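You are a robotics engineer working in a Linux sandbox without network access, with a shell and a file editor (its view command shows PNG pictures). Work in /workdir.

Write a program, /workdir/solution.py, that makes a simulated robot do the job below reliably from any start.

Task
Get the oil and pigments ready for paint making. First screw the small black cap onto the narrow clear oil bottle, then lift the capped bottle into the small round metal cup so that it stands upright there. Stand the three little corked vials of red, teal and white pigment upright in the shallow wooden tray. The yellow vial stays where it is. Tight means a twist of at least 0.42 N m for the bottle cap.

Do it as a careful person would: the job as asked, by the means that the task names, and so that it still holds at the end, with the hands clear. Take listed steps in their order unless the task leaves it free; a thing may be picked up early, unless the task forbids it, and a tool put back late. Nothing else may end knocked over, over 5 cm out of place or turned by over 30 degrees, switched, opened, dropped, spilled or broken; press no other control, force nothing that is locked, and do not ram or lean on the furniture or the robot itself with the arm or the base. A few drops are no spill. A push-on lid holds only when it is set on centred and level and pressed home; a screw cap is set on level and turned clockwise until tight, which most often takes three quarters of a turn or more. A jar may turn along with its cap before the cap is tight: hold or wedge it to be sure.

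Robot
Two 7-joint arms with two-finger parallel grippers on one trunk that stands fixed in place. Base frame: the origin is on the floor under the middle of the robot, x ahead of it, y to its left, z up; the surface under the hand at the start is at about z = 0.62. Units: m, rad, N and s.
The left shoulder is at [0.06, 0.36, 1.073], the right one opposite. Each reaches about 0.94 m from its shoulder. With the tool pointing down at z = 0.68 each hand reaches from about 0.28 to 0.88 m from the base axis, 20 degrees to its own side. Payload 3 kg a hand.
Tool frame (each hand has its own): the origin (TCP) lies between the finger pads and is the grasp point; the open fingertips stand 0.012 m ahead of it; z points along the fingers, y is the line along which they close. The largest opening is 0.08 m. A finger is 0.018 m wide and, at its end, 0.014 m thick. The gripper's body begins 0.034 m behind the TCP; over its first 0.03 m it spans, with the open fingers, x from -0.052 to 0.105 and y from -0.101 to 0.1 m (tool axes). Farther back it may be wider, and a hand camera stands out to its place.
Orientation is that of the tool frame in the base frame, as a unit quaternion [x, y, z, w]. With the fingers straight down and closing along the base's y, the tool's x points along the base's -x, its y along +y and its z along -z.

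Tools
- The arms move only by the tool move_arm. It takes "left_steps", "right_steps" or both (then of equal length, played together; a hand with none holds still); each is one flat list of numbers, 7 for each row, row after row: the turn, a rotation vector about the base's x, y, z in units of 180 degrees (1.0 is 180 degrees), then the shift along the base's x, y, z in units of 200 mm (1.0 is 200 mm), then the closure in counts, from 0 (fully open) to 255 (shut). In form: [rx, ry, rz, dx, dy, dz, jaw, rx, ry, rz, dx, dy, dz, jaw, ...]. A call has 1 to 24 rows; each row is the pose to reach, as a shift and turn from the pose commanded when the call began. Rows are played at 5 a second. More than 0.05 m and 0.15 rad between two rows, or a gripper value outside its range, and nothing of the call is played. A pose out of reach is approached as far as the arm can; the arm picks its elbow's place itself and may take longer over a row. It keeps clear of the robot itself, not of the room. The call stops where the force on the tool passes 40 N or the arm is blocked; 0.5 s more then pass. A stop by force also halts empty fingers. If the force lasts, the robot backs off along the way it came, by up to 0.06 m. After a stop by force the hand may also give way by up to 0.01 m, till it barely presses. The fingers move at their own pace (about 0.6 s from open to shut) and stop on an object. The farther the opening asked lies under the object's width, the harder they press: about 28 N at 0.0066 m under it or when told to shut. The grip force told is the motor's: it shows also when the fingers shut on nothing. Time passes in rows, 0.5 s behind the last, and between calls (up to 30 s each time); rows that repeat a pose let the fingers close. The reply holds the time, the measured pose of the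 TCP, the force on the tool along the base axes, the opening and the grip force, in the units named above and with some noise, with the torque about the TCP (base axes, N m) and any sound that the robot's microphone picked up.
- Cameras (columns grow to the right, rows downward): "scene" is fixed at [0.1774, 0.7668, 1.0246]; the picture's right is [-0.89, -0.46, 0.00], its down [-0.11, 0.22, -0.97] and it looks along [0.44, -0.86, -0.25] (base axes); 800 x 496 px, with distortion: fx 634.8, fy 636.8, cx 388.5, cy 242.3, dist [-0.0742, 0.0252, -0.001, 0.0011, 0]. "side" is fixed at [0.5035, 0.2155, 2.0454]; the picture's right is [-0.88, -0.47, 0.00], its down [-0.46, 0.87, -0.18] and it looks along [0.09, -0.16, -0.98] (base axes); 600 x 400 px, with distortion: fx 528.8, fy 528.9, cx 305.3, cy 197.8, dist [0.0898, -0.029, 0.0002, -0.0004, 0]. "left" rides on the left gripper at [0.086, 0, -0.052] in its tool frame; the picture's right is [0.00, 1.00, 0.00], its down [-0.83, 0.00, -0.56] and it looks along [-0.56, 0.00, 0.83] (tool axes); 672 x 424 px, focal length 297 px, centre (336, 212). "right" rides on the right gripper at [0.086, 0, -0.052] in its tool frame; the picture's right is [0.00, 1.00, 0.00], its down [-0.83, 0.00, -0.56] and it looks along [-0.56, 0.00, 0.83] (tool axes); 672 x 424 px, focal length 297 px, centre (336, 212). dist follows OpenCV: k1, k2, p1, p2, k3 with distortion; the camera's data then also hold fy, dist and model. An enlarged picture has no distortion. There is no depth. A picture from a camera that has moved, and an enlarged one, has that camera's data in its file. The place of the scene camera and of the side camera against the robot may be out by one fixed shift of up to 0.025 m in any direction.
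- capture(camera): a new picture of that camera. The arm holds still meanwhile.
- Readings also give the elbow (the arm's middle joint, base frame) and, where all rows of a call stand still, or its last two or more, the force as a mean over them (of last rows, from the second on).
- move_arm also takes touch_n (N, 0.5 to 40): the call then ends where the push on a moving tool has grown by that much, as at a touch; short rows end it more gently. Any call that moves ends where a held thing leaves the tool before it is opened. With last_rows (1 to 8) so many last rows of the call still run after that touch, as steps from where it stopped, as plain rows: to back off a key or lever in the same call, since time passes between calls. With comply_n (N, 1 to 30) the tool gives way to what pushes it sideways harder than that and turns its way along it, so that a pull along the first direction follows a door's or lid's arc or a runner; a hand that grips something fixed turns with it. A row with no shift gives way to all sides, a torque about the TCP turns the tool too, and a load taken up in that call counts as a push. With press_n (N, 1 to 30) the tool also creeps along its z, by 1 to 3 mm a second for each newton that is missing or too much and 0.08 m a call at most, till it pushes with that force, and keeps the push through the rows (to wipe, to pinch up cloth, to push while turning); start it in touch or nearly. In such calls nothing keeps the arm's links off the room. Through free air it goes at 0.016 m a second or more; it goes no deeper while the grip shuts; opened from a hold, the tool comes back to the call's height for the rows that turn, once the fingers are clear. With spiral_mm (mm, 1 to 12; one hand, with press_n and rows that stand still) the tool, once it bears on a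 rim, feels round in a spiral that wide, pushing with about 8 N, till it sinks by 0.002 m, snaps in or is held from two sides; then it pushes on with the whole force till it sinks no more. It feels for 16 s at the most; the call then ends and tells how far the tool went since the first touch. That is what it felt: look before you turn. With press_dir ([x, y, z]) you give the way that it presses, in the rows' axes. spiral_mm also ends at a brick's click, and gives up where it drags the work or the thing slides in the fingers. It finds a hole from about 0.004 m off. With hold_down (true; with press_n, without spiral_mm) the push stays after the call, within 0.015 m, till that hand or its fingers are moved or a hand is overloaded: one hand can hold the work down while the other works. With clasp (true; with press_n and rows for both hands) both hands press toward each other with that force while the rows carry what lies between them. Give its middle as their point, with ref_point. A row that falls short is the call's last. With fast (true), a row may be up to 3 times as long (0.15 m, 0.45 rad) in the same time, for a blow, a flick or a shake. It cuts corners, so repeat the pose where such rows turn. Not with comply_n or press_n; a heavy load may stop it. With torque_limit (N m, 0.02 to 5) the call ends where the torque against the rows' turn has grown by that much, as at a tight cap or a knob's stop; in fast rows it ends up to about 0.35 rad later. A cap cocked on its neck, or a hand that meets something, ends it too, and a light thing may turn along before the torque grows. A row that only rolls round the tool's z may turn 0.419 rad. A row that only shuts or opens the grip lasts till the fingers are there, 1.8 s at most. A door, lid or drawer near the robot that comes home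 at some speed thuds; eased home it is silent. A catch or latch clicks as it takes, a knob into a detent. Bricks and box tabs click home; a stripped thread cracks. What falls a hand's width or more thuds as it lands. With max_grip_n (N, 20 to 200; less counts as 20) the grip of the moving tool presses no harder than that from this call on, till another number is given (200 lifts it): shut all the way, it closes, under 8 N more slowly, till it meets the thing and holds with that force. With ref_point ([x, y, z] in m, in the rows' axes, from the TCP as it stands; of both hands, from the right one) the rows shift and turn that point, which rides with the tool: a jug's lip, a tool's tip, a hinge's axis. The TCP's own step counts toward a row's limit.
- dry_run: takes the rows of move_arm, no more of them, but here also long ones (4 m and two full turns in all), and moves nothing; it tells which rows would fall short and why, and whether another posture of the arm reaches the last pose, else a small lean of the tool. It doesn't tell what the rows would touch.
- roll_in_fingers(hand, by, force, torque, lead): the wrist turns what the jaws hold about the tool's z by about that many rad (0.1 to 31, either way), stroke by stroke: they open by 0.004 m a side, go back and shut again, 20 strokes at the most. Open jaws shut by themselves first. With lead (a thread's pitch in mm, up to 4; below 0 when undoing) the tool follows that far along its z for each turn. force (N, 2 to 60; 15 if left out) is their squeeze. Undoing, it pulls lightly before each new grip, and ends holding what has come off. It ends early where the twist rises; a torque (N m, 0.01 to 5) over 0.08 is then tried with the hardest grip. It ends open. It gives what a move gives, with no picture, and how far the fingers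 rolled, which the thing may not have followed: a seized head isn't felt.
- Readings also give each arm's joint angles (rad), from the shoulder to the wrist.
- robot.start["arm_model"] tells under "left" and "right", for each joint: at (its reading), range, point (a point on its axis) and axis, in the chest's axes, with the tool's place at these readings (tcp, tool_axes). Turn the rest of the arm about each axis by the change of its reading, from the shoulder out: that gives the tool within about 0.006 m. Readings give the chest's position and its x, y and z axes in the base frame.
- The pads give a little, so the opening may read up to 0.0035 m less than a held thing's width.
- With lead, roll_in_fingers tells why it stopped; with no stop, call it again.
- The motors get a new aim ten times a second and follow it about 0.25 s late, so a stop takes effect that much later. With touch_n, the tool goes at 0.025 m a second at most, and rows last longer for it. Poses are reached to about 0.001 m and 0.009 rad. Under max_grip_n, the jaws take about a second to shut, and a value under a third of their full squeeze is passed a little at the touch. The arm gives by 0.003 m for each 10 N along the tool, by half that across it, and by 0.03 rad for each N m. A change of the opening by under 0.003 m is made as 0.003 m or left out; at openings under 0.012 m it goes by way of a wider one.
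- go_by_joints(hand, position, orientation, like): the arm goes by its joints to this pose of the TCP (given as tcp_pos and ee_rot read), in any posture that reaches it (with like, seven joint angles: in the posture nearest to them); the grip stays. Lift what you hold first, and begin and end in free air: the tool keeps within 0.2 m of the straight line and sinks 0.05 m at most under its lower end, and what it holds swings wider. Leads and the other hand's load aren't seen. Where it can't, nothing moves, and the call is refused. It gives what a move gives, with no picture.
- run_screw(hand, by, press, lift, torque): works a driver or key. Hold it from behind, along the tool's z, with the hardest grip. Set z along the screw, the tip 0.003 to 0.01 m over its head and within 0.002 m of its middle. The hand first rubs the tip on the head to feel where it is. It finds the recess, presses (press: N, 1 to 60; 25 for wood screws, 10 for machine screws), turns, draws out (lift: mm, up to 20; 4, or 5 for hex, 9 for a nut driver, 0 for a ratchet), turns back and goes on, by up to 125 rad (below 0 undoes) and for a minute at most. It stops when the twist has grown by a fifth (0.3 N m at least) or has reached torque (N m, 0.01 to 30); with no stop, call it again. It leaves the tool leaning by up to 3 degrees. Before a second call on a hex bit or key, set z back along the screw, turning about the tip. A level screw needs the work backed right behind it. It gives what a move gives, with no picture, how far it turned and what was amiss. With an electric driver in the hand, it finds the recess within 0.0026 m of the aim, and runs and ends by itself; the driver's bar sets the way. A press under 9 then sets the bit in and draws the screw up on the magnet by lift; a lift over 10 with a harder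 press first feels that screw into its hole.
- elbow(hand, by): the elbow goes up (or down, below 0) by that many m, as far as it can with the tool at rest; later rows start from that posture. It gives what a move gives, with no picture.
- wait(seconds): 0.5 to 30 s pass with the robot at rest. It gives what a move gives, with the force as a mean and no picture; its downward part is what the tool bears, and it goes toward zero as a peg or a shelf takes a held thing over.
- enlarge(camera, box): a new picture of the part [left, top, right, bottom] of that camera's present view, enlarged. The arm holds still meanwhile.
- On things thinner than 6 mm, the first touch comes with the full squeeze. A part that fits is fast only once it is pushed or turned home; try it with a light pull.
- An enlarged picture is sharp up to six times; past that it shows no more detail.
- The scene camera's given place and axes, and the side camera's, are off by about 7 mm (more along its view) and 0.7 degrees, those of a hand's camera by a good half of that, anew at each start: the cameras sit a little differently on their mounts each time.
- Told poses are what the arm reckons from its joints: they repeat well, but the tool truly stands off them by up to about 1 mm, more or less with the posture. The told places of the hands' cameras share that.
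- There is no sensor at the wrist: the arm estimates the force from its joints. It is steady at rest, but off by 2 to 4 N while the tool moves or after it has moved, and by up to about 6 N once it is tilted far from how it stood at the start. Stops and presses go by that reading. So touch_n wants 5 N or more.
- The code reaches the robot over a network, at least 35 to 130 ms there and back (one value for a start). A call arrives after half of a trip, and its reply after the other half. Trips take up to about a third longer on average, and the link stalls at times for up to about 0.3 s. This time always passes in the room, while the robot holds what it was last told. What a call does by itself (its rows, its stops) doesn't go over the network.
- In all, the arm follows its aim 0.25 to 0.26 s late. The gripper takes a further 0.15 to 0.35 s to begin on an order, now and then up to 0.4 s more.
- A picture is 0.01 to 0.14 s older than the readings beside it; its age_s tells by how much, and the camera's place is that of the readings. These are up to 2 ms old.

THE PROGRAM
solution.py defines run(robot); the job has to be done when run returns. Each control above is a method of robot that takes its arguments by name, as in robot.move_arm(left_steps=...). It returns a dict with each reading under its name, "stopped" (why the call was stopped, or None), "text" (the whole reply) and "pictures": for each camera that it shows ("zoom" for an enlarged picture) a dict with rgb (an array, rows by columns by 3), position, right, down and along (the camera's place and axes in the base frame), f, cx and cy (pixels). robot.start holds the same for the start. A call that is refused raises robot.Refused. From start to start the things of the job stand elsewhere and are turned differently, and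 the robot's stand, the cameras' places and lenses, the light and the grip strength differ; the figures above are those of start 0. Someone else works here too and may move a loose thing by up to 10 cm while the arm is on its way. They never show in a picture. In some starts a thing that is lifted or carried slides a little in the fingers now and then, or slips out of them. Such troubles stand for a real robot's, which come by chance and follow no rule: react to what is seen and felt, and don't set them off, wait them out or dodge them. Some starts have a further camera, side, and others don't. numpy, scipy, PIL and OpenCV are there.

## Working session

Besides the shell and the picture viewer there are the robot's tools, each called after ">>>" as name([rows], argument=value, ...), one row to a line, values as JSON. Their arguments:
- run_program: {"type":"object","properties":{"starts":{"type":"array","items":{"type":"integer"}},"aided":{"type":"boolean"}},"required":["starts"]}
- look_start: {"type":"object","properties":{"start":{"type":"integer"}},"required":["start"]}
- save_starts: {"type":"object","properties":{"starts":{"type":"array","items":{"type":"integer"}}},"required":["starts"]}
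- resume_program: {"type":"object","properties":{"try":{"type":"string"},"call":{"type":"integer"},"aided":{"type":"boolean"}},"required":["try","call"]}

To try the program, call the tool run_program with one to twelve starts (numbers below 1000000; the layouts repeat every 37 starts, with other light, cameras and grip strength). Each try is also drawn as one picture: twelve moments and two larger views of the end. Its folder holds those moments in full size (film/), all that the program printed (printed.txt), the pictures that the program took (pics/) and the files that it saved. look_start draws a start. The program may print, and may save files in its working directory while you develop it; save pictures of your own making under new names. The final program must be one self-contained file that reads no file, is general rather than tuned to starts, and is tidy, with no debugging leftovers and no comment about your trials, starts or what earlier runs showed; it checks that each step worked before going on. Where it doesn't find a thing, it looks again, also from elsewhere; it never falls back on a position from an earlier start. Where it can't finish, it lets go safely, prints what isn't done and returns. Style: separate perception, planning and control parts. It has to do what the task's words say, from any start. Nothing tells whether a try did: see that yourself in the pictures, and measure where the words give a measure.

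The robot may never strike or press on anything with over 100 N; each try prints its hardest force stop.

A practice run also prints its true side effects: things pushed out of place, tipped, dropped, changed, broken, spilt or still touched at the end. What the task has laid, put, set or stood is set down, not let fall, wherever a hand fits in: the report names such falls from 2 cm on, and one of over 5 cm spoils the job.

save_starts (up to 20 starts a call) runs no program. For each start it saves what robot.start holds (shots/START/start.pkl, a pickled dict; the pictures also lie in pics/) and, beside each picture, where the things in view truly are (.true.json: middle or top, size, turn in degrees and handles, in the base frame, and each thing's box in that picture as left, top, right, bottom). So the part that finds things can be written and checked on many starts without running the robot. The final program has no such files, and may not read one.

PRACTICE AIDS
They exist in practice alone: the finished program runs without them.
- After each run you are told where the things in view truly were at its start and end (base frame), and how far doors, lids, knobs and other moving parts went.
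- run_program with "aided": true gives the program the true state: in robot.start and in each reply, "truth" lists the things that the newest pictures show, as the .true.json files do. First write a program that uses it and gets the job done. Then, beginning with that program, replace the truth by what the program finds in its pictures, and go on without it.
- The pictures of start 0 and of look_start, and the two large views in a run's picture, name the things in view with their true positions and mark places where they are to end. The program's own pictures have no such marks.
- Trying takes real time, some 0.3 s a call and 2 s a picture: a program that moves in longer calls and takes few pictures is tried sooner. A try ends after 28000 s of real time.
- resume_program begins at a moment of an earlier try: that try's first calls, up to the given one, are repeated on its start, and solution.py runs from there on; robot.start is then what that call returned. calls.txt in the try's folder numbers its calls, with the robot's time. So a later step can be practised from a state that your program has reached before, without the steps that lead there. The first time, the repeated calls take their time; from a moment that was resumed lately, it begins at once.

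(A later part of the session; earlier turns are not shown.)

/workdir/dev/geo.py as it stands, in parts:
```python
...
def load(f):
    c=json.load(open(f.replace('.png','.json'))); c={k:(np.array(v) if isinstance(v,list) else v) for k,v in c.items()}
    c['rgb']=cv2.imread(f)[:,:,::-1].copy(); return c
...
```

View /workdir/pics/m.png

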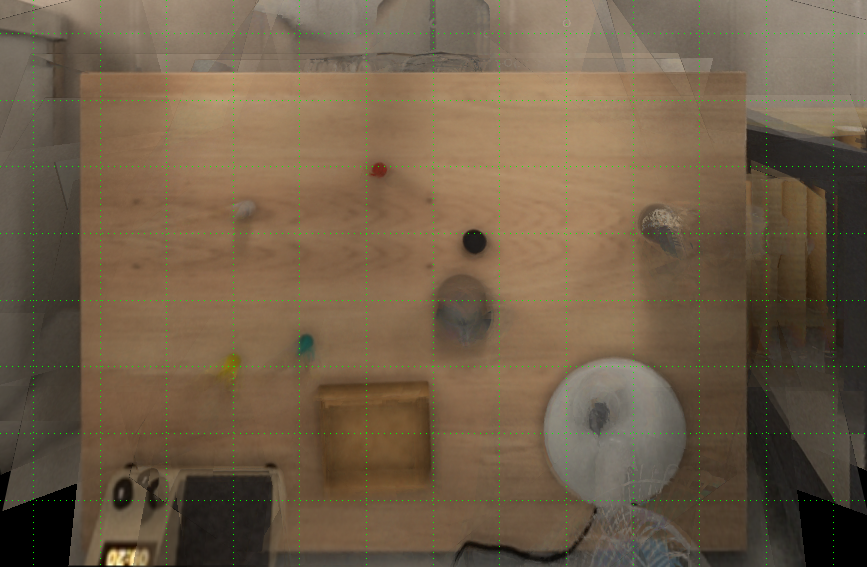

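```bash
cd /workdir && ls dev parts runs && cat dev/kin.py && cat dev/cal0.py dev/cal1.py
```

```text
dev:
__pycache__
bot.py
cal0.py
cal1.py
col.py
geo.py
kin.py

parts:

runs:
003_start10
004_start10
005_start6
006_start6
007_start6
008_start0
008_start1
008_start11
008_start13
008_start4
008_start8
import numpy as np
from scipy.spatial.transform import Rotation as Rot
def skew(a): return np.array([[0,-a[2],a[1]],[a[2],0,-a[0]],[-a[1],a[0],0]])
class Arm:
    def __init__(s,start,hand):
        m=start['arm_model'][hand]; c=np.array(start['chest position'])
        s.at=np.array(m['at']); s.lim=np.array(m['range']); s.pt=np.array(m['point'])+c
        s.ax=np.array(m['axis']); s.ax/=np.linalg.norm(s.ax,axis=1)[:,None]
        s.tcp=np.array(m['tcp'])+c; s.R=Rot.from_matrix(np.array(m['tool_axes']).T).as_matrix()
        s.K=np.array([skew(a) for a in s.ax]); s.K2=s.K@s.K
    def frames(s,q):
        q=np.atleast_2d(q); n=len(q); R=np.tile(np.eye(3),(n,1,1)); t=np.zeros((n,3)); Rs=[];ts=[]
        for j in range(7):
            d=(q[:,j]-s.at[j])[:,None,None]
            Rj=np.eye(3)+np.sin(d)*s.K[j]+(1-np.cos(d))*s.K2[j]
            Rn=R@Rj; t=t+R@s.pt[j]-Rn@s.pt[j]; R=Rn; Rs.append(R); ts.append(t)
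        return np.stack(Rs,1),np.stack(ts,1)
    def fk(s,q):
        Rs,ts=s.frames(q); p=Rs[:,6]@s.tcp+ts[:,6]; R=Rs[:,6]@s.R
        ax=np.einsum('njab,jb->nja',Rs,s.ax); pt=np.einsum('njab,jb->nja',Rs,s.pt)+ts
        J=np.concatenate([np.cross(ax,p[:,None]-pt),ax],2).transpose(0,2,1)
        return p,R,J
def tool_rot(az,tilt,flip=False):
    """tool leaning outward by tilt toward azimuth az; camera on the low side unless flip"""
    R=Rot.from_euler('z',az).as_matrix()@Rot.from_euler('y',-tilt).as_matrix()@np.diag([-1.,1,-1])
    return R@np.diag([-1.,-1,1]) if flip else R

def unit(v): return v/np.linalg.norm(v)
def link_balls(A):
    """(link index, centre at the reference posture, radius)"""
    S,E3,E,W,F=A.pt[0],A.pt[2],A.pt[3],A.pt[4],A.pt[6]
    f=A.ax[4]*np.sign(A.ax[4]@(W-E)); t=A.R[:,2]; o=unit(F-W-((F-W)@t)*t); b=np.cross(o,t); y=A.R[:,1]
    B=[(2,S+(E3-S)*k,0.07) for k in(0,0.35,0.7)]+[(3,E+A.ax[3]*k,0.065) for k in(-0.05,0.05)]
    B+=[(3,W-f*k,0.062) for k in(0.37,0.30)]+[(4,W-0.23*f,0.06),(4,W-0.17*f+0.045*b,0.055),(4,W-0.12*f+0.085*b,0.04),(4,W-0.06*f+0.09*b,0.042),(4,W+0.08*b,0.058)]
    B+=[(5,W,0.056),(5,W+0.088*o-0.035*t,0.056),(5,W+0.088*o+0.015*t,0.054)]
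    B+=[(6,W+0.088*o+0.07*t,0.05),(6,W+0.088*o+0.085*t+0.06*y,0.03)]
    return B
def ik(A,P,R,Q,iters=60,margin=0.08):
    Q=np.array(Q,float); lo,hi=A.lim[:,0]+margin,A.lim[:,1]-margin; lo=lo.copy(); lo[3]=0.5
    for _ in range(iters):
        p,r,J=A.fk(Q)
        e=np.concatenate([P-p,0.3*Rot.from_matrix(R@r.transpose(0,2,1)).as_rotvec()],1); J=J.copy(); J[:,3:]*=0.3
        for k in range(2):
            d=np.einsum('nij,ni->nj',J,np.linalg.solve(J@J.transpose(0,2,1)+1e-4*np.eye(6),e[...,None])[...,0])
            if k==0: J*=~(((Q<=lo)&(d<0))|((Q>=hi)&(d>0)))[:,None,:]
        d*=np.minimum(1,0.3/(np.abs(d).max(1,keepdims=True)+1e-9))
        Q=np.clip(Q+d,lo,hi)
    return Q,np.linalg.norm(e,axis=1)
import pickle,sys,time,numpy as np,cv2
from scipy.spatial.transform import Rotation as Rot
from scipy.optimize import least_squares
np.set_printoptions(precision=2,suppress=True,linewidth=200)
Z=0.62
class View:
    def __init__(s,pic,hand):
        s.hand=hand; s.rgb=pic['rgb']; s.f,s.c=pic['f'],np.array([pic['cx'],pic['cy']])
        s.p0=np.array(pic['position']); s.R0=Rot.from_matrix(np.stack([pic['right'],pic['down'],pic['along']],1)).as_matrix(); s.fix(np.zeros(9))
    def fix(s,e): s.p=s.p0+s.R0@e[:3]; s.R=s.R0@Rot.from_rotvec(e[3:6]).as_matrix(); s.ff=s.f*(1+e[6]); s.cc=s.c+e[7:9]
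    def project(s,P):
        d=(P-s.p)@s.R; return s.cc+s.ff*d[...,:2]/np.maximum(d[...,2:],1e-3)
    def on_plane(s,uv,z):
        d=np.concatenate([(uv-s.cc)/s.ff,np.ones(uv.shape[:-1]+(1,))],-1)@s.R.T
        return s.p+d*(z-s.p[2])/d[...,2:]
STEP=0.0015
gx,gy=np.meshgrid(np.arange(0.25,1.1,STEP),np.arange(-0.65,0.65,STEP),indexing='ij'); G=np.stack([gx,gy,0*gx+Z],-1)
def chroma(rgb):
    l=np.log(cv2.GaussianBlur(rgb.astype(np.float32),(0,0),1.0)+4); return np.stack([l[...,0]-l[...,1],l[...,1]-l[...,2]],-1),l.mean(-1)
def grain(v):
    c,l=chroma(v.rgb); uv=v.project(G).astype(np.float32)
    rm=lambda a,**k:cv2.remap(a,uv[...,0],uv[...,1],cv2.INTER_LINEAR,**k)
    inside=rm(np.ones(l.shape,np.float32))>0.99; c=rm(c); l=rm(np.log(v.rgb.astype(np.float32).mean(-1)+4))
    core=inside&(abs(gx-0.6)<0.2)&(abs(gy)<0.35); ref=np.median(c[core],0)
    m=inside&(np.linalg.norm(c-ref,axis=-1)<0.10)&(l>np.median(l[core])-0.6)
    m=cv2.erode(m.astype(np.uint8),np.ones((9,9),np.uint8)).astype(np.float32)
    b=lambda s:cv2.GaussianBlur(l*m,(0,0),s)/(cv2.GaussianBlur(m,(0,0),s)+1e-4)
    return np.clip(b(1.2)-b(5),-0.04,0.04)*m,m
def matches(V,reach):
    T=[grain(v) for v in V]; out=[]; h=20
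    for a in range(len(V)):
      for b in range(a+1,len(V)):
        if V[a].hand!=V[b].hand and (a+b)%3: continue
        for i in range(h+reach,gx.shape[0]-h-reach,30):
          for j in range(h+reach,gx.shape[1]-h-reach,30):
            w=np.s_[i-h:i+h+1,j-h:j+h+1]
            if T[a][1][w].mean()<0.95 or T[b][1][w].mean()<0.95: continue
            r=cv2.matchTemplate(T[b][0][i-h-reach:i+h+reach+1,j-h-reach:j+h+reach+1],T[a][0][w],cv2.TM_CCOEFF_NORMED)
            k,l=np.unravel_index(r.argmax(),r.shape)
            if r[k,l]<0.6 or min(k,l)<1 or max(k,l)>2*reach-1: continue
            n=r[k-1:k+2,l-1:l+2].astype(float); g=np.array([n[2,1]-n[0,1],n[1,2]-n[1,0]])/2; x=(n[2,2]+n[0,0]-n[0,2]-n[2,0])/4
            H=-np.array([[n[2,1]+n[0,1]-2*n[1,1],x],[x,n[1,2]+n[1,0]-2*n[1,1]]])
            if np.linalg.eigvalsh(H)[0]<0.004: continue
            d=(np.array([k,l])-reach+np.linalg.solve(H,g))*STEP
            out.append((a,b,V[a].project(G[i,j]),V[b].project(G[i,j]+[*d,0]),np.linalg.cholesky(H/(1.05-n[1,1])).T))
    return out
def calibrate(V,free=False):
    x=np.zeros(19); sig=np.array(([0.004]*3+[0.007]*3+([0.01,1,1] if free else [1e-7]*3))*2+[0.003 if free else 1e-6])
    def setx(x):
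        for v in V: v.fix(x[:9] if v.hand=='left' else x[9:18])
    for reach in(14,4):
        M=matches(V,reach); a,b,ua,ub,W=[np.array(k) for k in zip(*M)]
        def res(y):
            x=y*sig; setx(x); d=np.zeros((len(a),2))
            for k,v in enumerate(V):
                d[a==k]+=v.on_plane(ua[a==k],Z+x[18])[:,:2]; d[b==k]-=v.on_plane(ub[b==k],Z+x[18])[:,:2]
            return np.concatenate([np.einsum('nij,nj->ni',W,d).ravel()/0.0005,y])
        s=least_squares(res,x/sig,loss='soft_l1' if reach>5 else 'cauchy'); x=s.x*sig; setx(x)
    r=res(s.x)[:-19]
    print('n',len(a),'med res %.2f'%np.median(abs(r)),'L',x[:3]*1e3,np.degrees(x[3:6]),'R',x[9:12]*1e3,np.degrees(x[12:15]), *( ('f%',x[[6,15]]*100,'c',x[[7,8,16,17]],'z',x[18:]*1e3) if free else ()))
def cap_err(v,cap):
    uv=v.project(np.array([*cap[:2],Z+0.008]))
    if not(25<uv[0]<647 and 25<uv[1]<290): return None
    a=np.linspace(0,2*np.pi,90); P=np.concatenate([np.stack([cap[0]+.017*np.cos(a),cap[1]+.017*np.sin(a),0*a+Z+h],1) for h in(0,.016)])
    m=cv2.moments(cv2.convexHull(v.project(P).astype(np.float32))); c0=np.array([m['m10'],m['m01']])/m['m00']
    u,w=uv.astype(int); g=v.rgb[w-24:w+25,u-24:u+25,0].astype(float); k=(g<0.5*(np.median(g)*0.8+g.min())).astype(np.uint8)
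    n,lab,st,ce=cv2.connectedComponentsWithStats(k); c=ce[lab[24,24]]+[u-24,w-24]
    return (v.on_plane(c,Z+.008)-v.on_plane(c0,Z+.008))[:2]*1e3
if __name__=='__main__':
  for s in(0,1,4,8,11,13):
    out,st=pickle.load(open(f'/workdir/runs/008_start{s}/survey.pkl','rb')); V=[View(o['pic'],o['hand']) for o in out]
    cap=[t['centre'] for o in out for t in o['truth'] if t['name']=='bottle cap'][0]
    def rep():
        e=np.array([e for e in[cap_err(v,cap) for v in V] if e is not None]); print('    cap err mean',e.mean(0),'std',e.std(0))
    rep(); t=time.time(); calibrate(V); rep(); calibrate(V,True); rep()
  print(time.time()-t)
  cv2.imwrite('/workdir/pics/m.png',np.hstack([grain(V[k])[0]*3000+128 for k in(3,9)]))
from cal0 import *
import cal0
def calibrate2(V,st=0.0005,sr=0.001,verbose=True):
    n=len(V); sig=np.array(([0.004,0.004,0.009]+[0.007]*3)*2+([st]*3+[sr]*3)*n); y=np.zeros(len(sig))
    def setx(x):
        x=x.reshape(-1,6)
        for k,v in enumerate(V): v.fix(np.r_[x[int(v.hand=='right')]+x[2+k],0,-0.5,-0.5])
    for reach in(14,4):
        M=matches(V,reach); a,b,ua,ub,W=[np.array(k) for k in zip(*M)]
        def res(y):
            setx(y*sig); d=np.zeros((len(a),2))
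            for k,v in enumerate(V):
                d[a==k]+=v.on_plane(ua[a==k],Z)[:,:2]; d[b==k]-=v.on_plane(ub[b==k],Z)[:,:2]
            return np.einsum('nij,nj->ni',W,d).ravel()/0.0005
        for it in range(5):
            r=res(y); J=np.stack([(res(y+1e-3*e)-r)/1e-3 for e in np.eye(len(y))],1)
            w=0.1/(1+(r/(1 if reach<5 else 8/2**it))**2)
            Hs=J.T@(J*w[:,None])+np.eye(len(y)); y=y-np.linalg.solve(Hs,J.T@(w*r)+y)
        x=y*sig; r=res(y)
    sd=np.sqrt(np.diag(np.linalg.inv(Hs)))*sig
    print('n',len(a),'med res %.2f'%np.median(abs(r)),'L',x[:3]*1e3,np.degrees(x[3:6]),'R',x[6:9]*1e3,np.degrees(x[9:12]),'sd',sd[:3]*1e3,'nuis',y[12:].reshape(-1,6).std(0))
    for v in V: v.fix(np.r_[x[:6] if v.hand=='left' else x[6:12],0,-0.5,-0.5])
if __name__=='__main__':
  tiles=[]
  for s in(0,1,4,8,11,13):
    out,st=pickle.load(open(f'/workdir/runs/008_start{s}/survey.pkl','rb')); V=[View(o['pic'],o['hand']) for o in out]
    calibrate2(V); row=[]
    for h in('left','right'):
        ks=[k for k,v in enumerate(V) if v.hand==h]; mean=np.mean([V[k].rgb for k in ks],0).astype(np.float32); k=ks[1]
        R=Rot.from_quat(out[k]['rot']).as_matrix(); p=np.array(out[k]['tcp'])
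        for sg in(-1,1):
            zz,yy=np.meshgrid(np.arange(0.016,-0.012,-0.0001),sg*np.arange(0.035,0.059,0.0001),indexing='ij')
            uv=V[k].project(p+np.stack([0*zz+0.009,yy,zz],-1)@R.T).astype(np.float32); t=cv2.remap(mean,uv[...,0],uv[...,1],cv2.INTER_CUBIC)*1.5
            t[40,::3]=t[::3,50]=t[::3,190]=t[220,::3]=[0,255,0]; row.append(t)
    tiles.append(np.hstack(row))
  cv2.imwrite('/workdir/pics/m.png',np.clip(np.hstack([np.vstack(tiles[:3]),np.vstack(tiles[3:])]),0,255).astype(np.uint8)[:,:,::-1])
```

```bash
cd /workdir && cat dev/col.py tools_lay2.py dev/bot.py solution.py; cat mont.py
```

```text
import sys; sys.path.insert(0,'/workdir')
from cal0 import *
from tools_lay2 import things
S={}
for s in range(37):
    st=pickle.load(open(f'/workdir/shots/{s}/start.pkl','rb')); th=things(s)
    for h in('left','right'):
        v=View(st['pictures'][h],h); L=np.log(cv2.GaussianBlur(v.rgb.astype(np.float32),(0,0),0.8)+8)
        uv=v.project(G[(abs(gx-0.62)<0.2)&(abs(gy)<0.35)][::50]).astype(int); ok=(uv[:,0]>0)&(uv[:,0]<672)&(uv[:,1]>0)&(uv[:,1]<295); px=L[uv[ok,1],uv[ok,0]]; ref=np.median(px,0)
        F=lambda r:np.stack([r.mean(-1),r[...,0]-r[...,1],r[...,1]-r[...,2]],-1)
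        S.setdefault('woodabs',[]).append(F(ref)); S.setdefault('wood',[]).extend(F(px-ref)[::30])
        def add(n,P):
            u,w=v.project(np.array(P)).round().astype(int)
            if 5<u<667 and 5<w<295:
                f=F(L[w,u]-ref)
                if n=='vial': n='red' if f[1]>0.3 else 'teal' if f[1]<-0.5 else 'yellow' if f[2]>0.3 else 'white'
                S.setdefault(n,[]).append(f)
        for t in th.values():
            x,y,z=t['centre']; n=t['name']
            if n=='pigment vial' and np.hypot(x-v.p[0],y-v.p[1])>0.2: add('vial',[x,y,.635]); add('cork',[x,y,.675])
            if n=='bottle cap': add('cap',[x,y,.634])
            if n=='medium cup': add('cupin',[x,y,.68])
            if n=='vial tray': add('tray',[x,y,.645])
            if n=='linseed oil bottle': add('oil',[x,y,.70])
            if n=='desk fan vanes': add('fanfoot',[x+.03,y+.06,.635])
for k,a in S.items():
    a=np.array(a); print('%8s'%k,len(a),'lum',np.percentile(a[:,0],[3,50,97]),'rg',np.percentile(a[:,1],[3,50,97]),'gb',np.percentile(a[:,2],[3,50,97]))
out,st=pickle.load(open(f'/workdir/runs/008_start0/survey.pkl','rb')); V=[View(o['pic'],o['hand']) for o in out]
import cal1; cal1.calibrate2(V)
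ims=[]
for v in V:
    uv=v.project(G).astype(np.float32); im=cv2.remap(v.rgb,uv[...,0],uv[...,1],cv2.INTER_LINEAR).astype(float); im[(im.sum(-1)==0)|((uv[...,1]>295)&(abs(uv[...,0]-336)>100))]=np.nan; ims.append(im)
m=np.nan_to_num(np.nanmedian(ims,0)).astype(np.uint8)
for x in np.arange(0.3,1.1,0.1): m[int((x-0.25)/STEP),::6]=[0,255,0]
for y in np.arange(-0.6,0.65,0.1): m[::6,int((y+0.65)/STEP)]=[0,255,0]
cv2.imwrite('/workdir/pics/m.png',m[:,:,::-1])
import json,glob,pickle,numpy as np
from PIL import Image
def things(s):
    th={}
    for c in ['scene','side','left','right']:
        try: d=json.load(open(f'shots/{s}/pics/000_{c}.true.json'))
        except: continue
        for t in d['things']:
            th[(t['name'],tuple(t['centre']))]=t
    return th
if __name__=='__main__':
  for s in range(37):
    th=things(s)
    st=pickle.load(open(f'shots/{s}/start.pkl','rb'))
    o={}
    for k,t in sorted(th.items()):
        n=t['name']
        sh={'bottle cap':'cap','linseed oil bottle':'bot','medium cup':'cup','pigment vial':'v','vial tray':'tray','desk fan vanes':'fan'}.get(n)
        if sh: o.setdefault(sh,[]).append('%.2f,%.2f'%tuple(t['centre'][:2])+('(%d)'%t['yaw'] if sh in('tray',) else '')+('*' if sh=='v' and t['yaw']==0 else ''))
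    print(s,' '.join(k+':'+' '.join(v) for k,v in o.items()), {tuple(t['size']) for t in th.values() if t['name'] in('bottle cap','linseed oil bottle','medium cup','pigment vial','vial tray')}.__len__())
  for cam in ['left','right','side','scene']:
    for part in range(2):
        ims=[Image.fromarray(pickle.load(open(f'shots/{s}/start.pkl','rb'))['pictures'][cam]['rgb']).resize((500,316)) for s in range(part*16,part*16+16)]
        W=Image.new('RGB',(2000,316*4))
        for i,im in enumerate(ims): W.paste(im,((i%4)*500,(i//4)*316))
        W.save(f'pics/m_{cam}{part}.png')
import numpy as np
from scipy.spatial.transform import Rotation as Rot
class Bot:
    def __init__(s,robot):
        s.r=robot; s.last=robot.start; s.jaw={'left':0,'right':0}
        s.cmd={h:s.pose(h) for h in('left','right')}
    def pose(s,h): return np.array(s.last[h+'_tcp_pos']),Rot.from_quat(s.last[h+'_ee_rot']).as_matrix()
    def q(s,h): return np.array(s.last[h+'_joint angles'])
    def rows(s,h,p,R,step=0.04,ast=0.12,jaw=None):
        p0,R0=s.cmd[h]; rv=Rot.from_matrix(R@R0.T).as_rotvec(); d=np.array(p)-p0
        n=max(1,int(np.ceil(max(np.linalg.norm(d)/step,np.linalg.norm(rv)/ast))))
        return rv,d,n
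    def move(s,h,p,R=None,step=0.04,ast=0.12,jaw=None,log=None,chunk=24,**kw):
        if R is None: R=s.cmd[h][1]
        if jaw is not None: s.jaw[h]=jaw
        rv,d,n=s.rows(h,p,R,step,ast); done=0
        while done<n:
            k=min(chunk,n-done); rows=[]
            for i in range(1,k+1): rows+=list(rv*i/n/np.pi)+list(d*i/n/0.2)+[s.jaw[h]]
            s.last=s.r.move_arm(**{h+'_steps':[float(x) for x in rows]},**kw); done+=k
            p0,R0=s.cmd[h]; s.cmd[h]=(p0+d*k/n,Rot.from_rotvec(rv*k/n).as_matrix()@R0)
            if log is not None: log.append((h,s.q(h),s.pose(h),s.cmd[h]))
            if s.last['stopped']:
                print('stopped',s.last['stopped']); s.cmd[h]=s.pose(h); break
        return s.last
    def goj(s,h,p,R,like=None):
        kw={} if like is None else {'like':[float(x) for x in like]}
        s.last=s.r.go_by_joints(hand=h,position=[float(x) for x in p],orientation=[float(x) for x in Rot.from_matrix(R).as_quat()],**kw)
        s.cmd[h]=(np.array(p,float),R); return s.last
    def dry(s,h,p,R):
        rv,d,n=s.rows(h,p,R)
        return s.r.dry_run(**{h+'_steps':[float(x) for x in list(rv/np.pi)+list(d/0.2)+[0]]})['text']
    def show(s,h,tag=''):
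        L=s.last; print(tag,h,'t',L['t'],'p',L[h+'_tcp_pos'],'F',L[h+'_force'],'T',L[h+'_ft_torque'],'op',L[h+'_opening'],'gf',L[h+'_gripper_force'],'q',L[h+'_joint angles'],L['stopped'] or '',
            [l for l in L['text'].split('\n') if not l.startswith(('left_','right_','chest','t:'))] or '')
    def brief(s,h,tag=''):
        L=s.last; print(tag,h[0],'t',L['t'],'p',L[h+'_tcp_pos'],'F',L[h+'_force'],'T',L[h+'_ft_torque'],'op',L[h+'_opening'],'gf',L[h+'_gripper_force'],'q7',L[h+'_joint angles'][6],
            [l for l in L['text'].split('\n') if not l.startswith(('left_','right_','chest','t:','hardest','stops so','left joints','right joints'))] or '')
import sys; sys.path.insert(0,'/workdir/dev')
import numpy as np, pickle
from kin import *; from bot import *
D=np.radians
def run(robot):
    b=Bot(robot); out=[]
    def shot(h):
        r=robot.capture(camera=h); out.append(dict(hand=h,pic=r['pictures'][h],tcp=b.last[h+'_tcp_pos'],rot=b.last[h+'_ee_rot'],truth=r['truth'],q=b.q(h)))
    for h in('left','right'):
        out.append(dict(hand=h,pic=robot.start['pictures'][h],tcp=b.last[h+'_tcp_pos'],rot=b.last[h+'_ee_rot'],truth=robot.start['truth'],q=b.q(h)))
    def R(az,pitch): return tool_rot(D(az),D(pitch))
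    for h,s in(('left',1),('right',-1)): b.move(h,[0.42,0.30*s,1.08],R(0,-15))
    for h,s in(('left',1),('right',-1)):
        shot(h)
        for p,az,pt in [([0.55,0.12,1.05],0,-15),([0.55,0.12,1.05],-75,-15),([0.55,0.05,1.0],75,-10),([0.5,0.2,0.92],-20,0),([0.42,0.30,1.08],-15,-15)]:
            b.move(h,[p[0],p[1]*s,p[2]],R(az*s,pt)); shot(h); 
            if 'reach' in b.last['text']: b.brief(h)
    pickle.dump((out,robot.start),open('survey.pkl','wb'))
import sys
from PIL import Image, ImageDraw
def mont(files,out,cols=3,w=660):
    ims=[Image.open(f).convert('RGB') for f in files]
    ims=[i.resize((w,int(i.height*w/i.width)),Image.LANCZOS) for i in ims]
    h=max(i.height for i in ims); rows=(len(ims)+cols-1)//cols
    W=Image.new('RGB',(w*cols,h*rows))
    for k,i in enumerate(ims):
        ImageDraw.Draw(i).text((3,3),'/'.join(files[k].split('/')[-3:]).replace('/pics/',' '),fill=(255,255,0))
        W.paste(i,((k%cols)*w,(k//cols)*h))
    W.save(out)
if __name__=='__main__':
    mont(sys.argv[4:],sys.argv[1],int(sys.argv[2]),int(sys.argv[3]))
```

```bash
cd /workdir && python3 -c "
import json
d=json.load(open('shots/0/pics/000_left.true.json')); print(json.dumps(d)[:1500])
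"; cd dev && sed -i 's#shots/{s}#/workdir/shots/{s}#' ../tools_lay2.py && python3 col.py 2>&1 | tail -20
```

```text
{"time_s": 0.0, "things": [{"name": "linseed oil bottle", "centre": [0.584, 0.334, 0.704], "size": [0.064, 0.064, 0.168], "yaw": -26.0, "tilt": 0, "foot_top_z": [0.62, 0.788], "box": [365, 136, 425, 232]}, {"name": "medium cup", "centre": [0.698, 0.042, 0.65], "size": [0.08, 0.08, 0.06], "yaw": -111.0, "tilt": 0, "foot_top_z": [0.62, 0.68], "box": [169, 199, 232, 258]}, {"name": "pigment vial", "centre": [0.504, -0.081, 0.648], "size": [0.024, 0.023, 0.057], "yaw": -100.0, "tilt": 0, "foot_top_z": [0.62, 0.677], "box": [43, 91, 94, 120]}, {"name": "vial tray", "centre": [0.89, -0.088, 0.635], "size": [0.165, 0.135, 0.03], "yaw": 92.0, "tilt": 0, "foot_top_z": [0.62, 0.65], "box": [107, 268, 213, 324]}, {"name": "pigment vial", "centre": [0.761, -0.191, 0.648], "size": [0.024, 0.023, 0.057], "yaw": -97.0, "tilt": 0, "foot_top_z": [0.62, 0.677], "box": [63, 240, 98, 271]}, {"name": "pigment vial", "centre": [0.561, -0.278, 0.648], "size": [0.024, 0.023, 0.057], "yaw": 154.0, "tilt": 0, "foot_top_z": [0.62, 0.677]}, {"name": "blue paint swatch", "centre": [0.493, 0.61, 0.852], "size": [0.08, 0.08, 0.004], "yaw": -90.0, "tilt": 0, "foot_top_z": [0.85, 0.854]}, {"name": "desk fan vanes", "centre": [0.855, 0.257, 0.885], "moves": "turns", "axis": [0.94, 0.34, 0.0], "pivot": [0.881, 0.267, 0.885], "now": 0.0, "shut_open": [0.0, 180.0], "box": [260, 353, 399, 424]}, {"name": "bottle cap", "centre": [0.61, 0.06, 0.628], "size": [0.034, 0.034, 0.016], "yaw": 0.0, "tilt": 0, "foot_top_z
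/workdir/dev/col.py:33: RuntimeWarning: All-NaN slice encountered
  m=np.nan_to_num(np.nanmedian(ims,0)).astype(np.uint8)
 woodabs 74 lum [4.69 4.87 5.06] rg [0.14 0.19 0.24] gb [0.21 0.25 0.3 ]
    wood 4767 lum [-0.53  0.    0.21] rg [-0.13 -0.    0.09] gb [-0.17 -0.    0.19]
     oil 34 lum [-0.86 -0.47 -0.36] rg [-0.16 -0.14 -0.05] gb [-0.2  -0.18 -0.12]
   cupin 51 lum [-0.71 -0.55 -0.36] rg [-0.22 -0.19 -0.17] gb [-0.25 -0.24 -0.21]
     red 34 lum [-0.97 -0.78 -0.4 ] rg [0.45 0.89 1.03] gb [-0.    0.04  0.1 ]
    cork 134 lum [-0.52 -0.23 -0.03] rg [0.   0.03 0.07] gb [0.04 0.17 0.21]
    teal 35 lum [-0.76 -0.53 -0.21] rg [-1.03 -0.87 -0.6 ] gb [-0.18 -0.16 -0.13]
     cap 68 lum [-1.19 -1.11 -1.  ] rg [-0.18 -0.16 -0.12] gb [-0.26 -0.23 -0.19]
  yellow 46 lum [-0.58 -0.38 -0.25] rg [-0.08 -0.06 -0.02] gb [0.59 1.06 1.19]
    tray 68 lum [-0.29 -0.19  0.03] rg [0.04 0.07 0.1 ] gb [0.16 0.18 0.21]
 fanfoot 42 lum [-0.6   0.05  0.26] rg [-0.19 -0.17 -0.15] gb [-0.22 -0.19 -0.17]
   white 42 lum [-0.45  0.06  0.29] rg [-0.38 -0.12 -0.06] gb [-0.16 -0.14 -0.08]
n 4117 med res 0.27 L [-0.76  0.43 -0.38] [-0.29  0.13 -0.01] R [ 0.6   0.02 -1.88] [ 0.17 -0.04 -0.12] sd [0.51 0.54 0.68] nuis [0.3  0.21 0.27 0.2  0.3  0.21]
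```

```bash
cd /workdir && python3 - <<'E'
import pickle,numpy as np,cv2
out,st=pickle.load(open('runs/008_start1/survey.pkl','rb'))
ims=[out[k]['pic']['rgb'] for k in (0,3,5,6,1,9)]
W=np.vstack([np.hstack(ims[:3]),np.hstack(ims[3:])])
cv2.imwrite('pics/m2.png',W[:,:,::-1])
E
```

```text
(no output)
```

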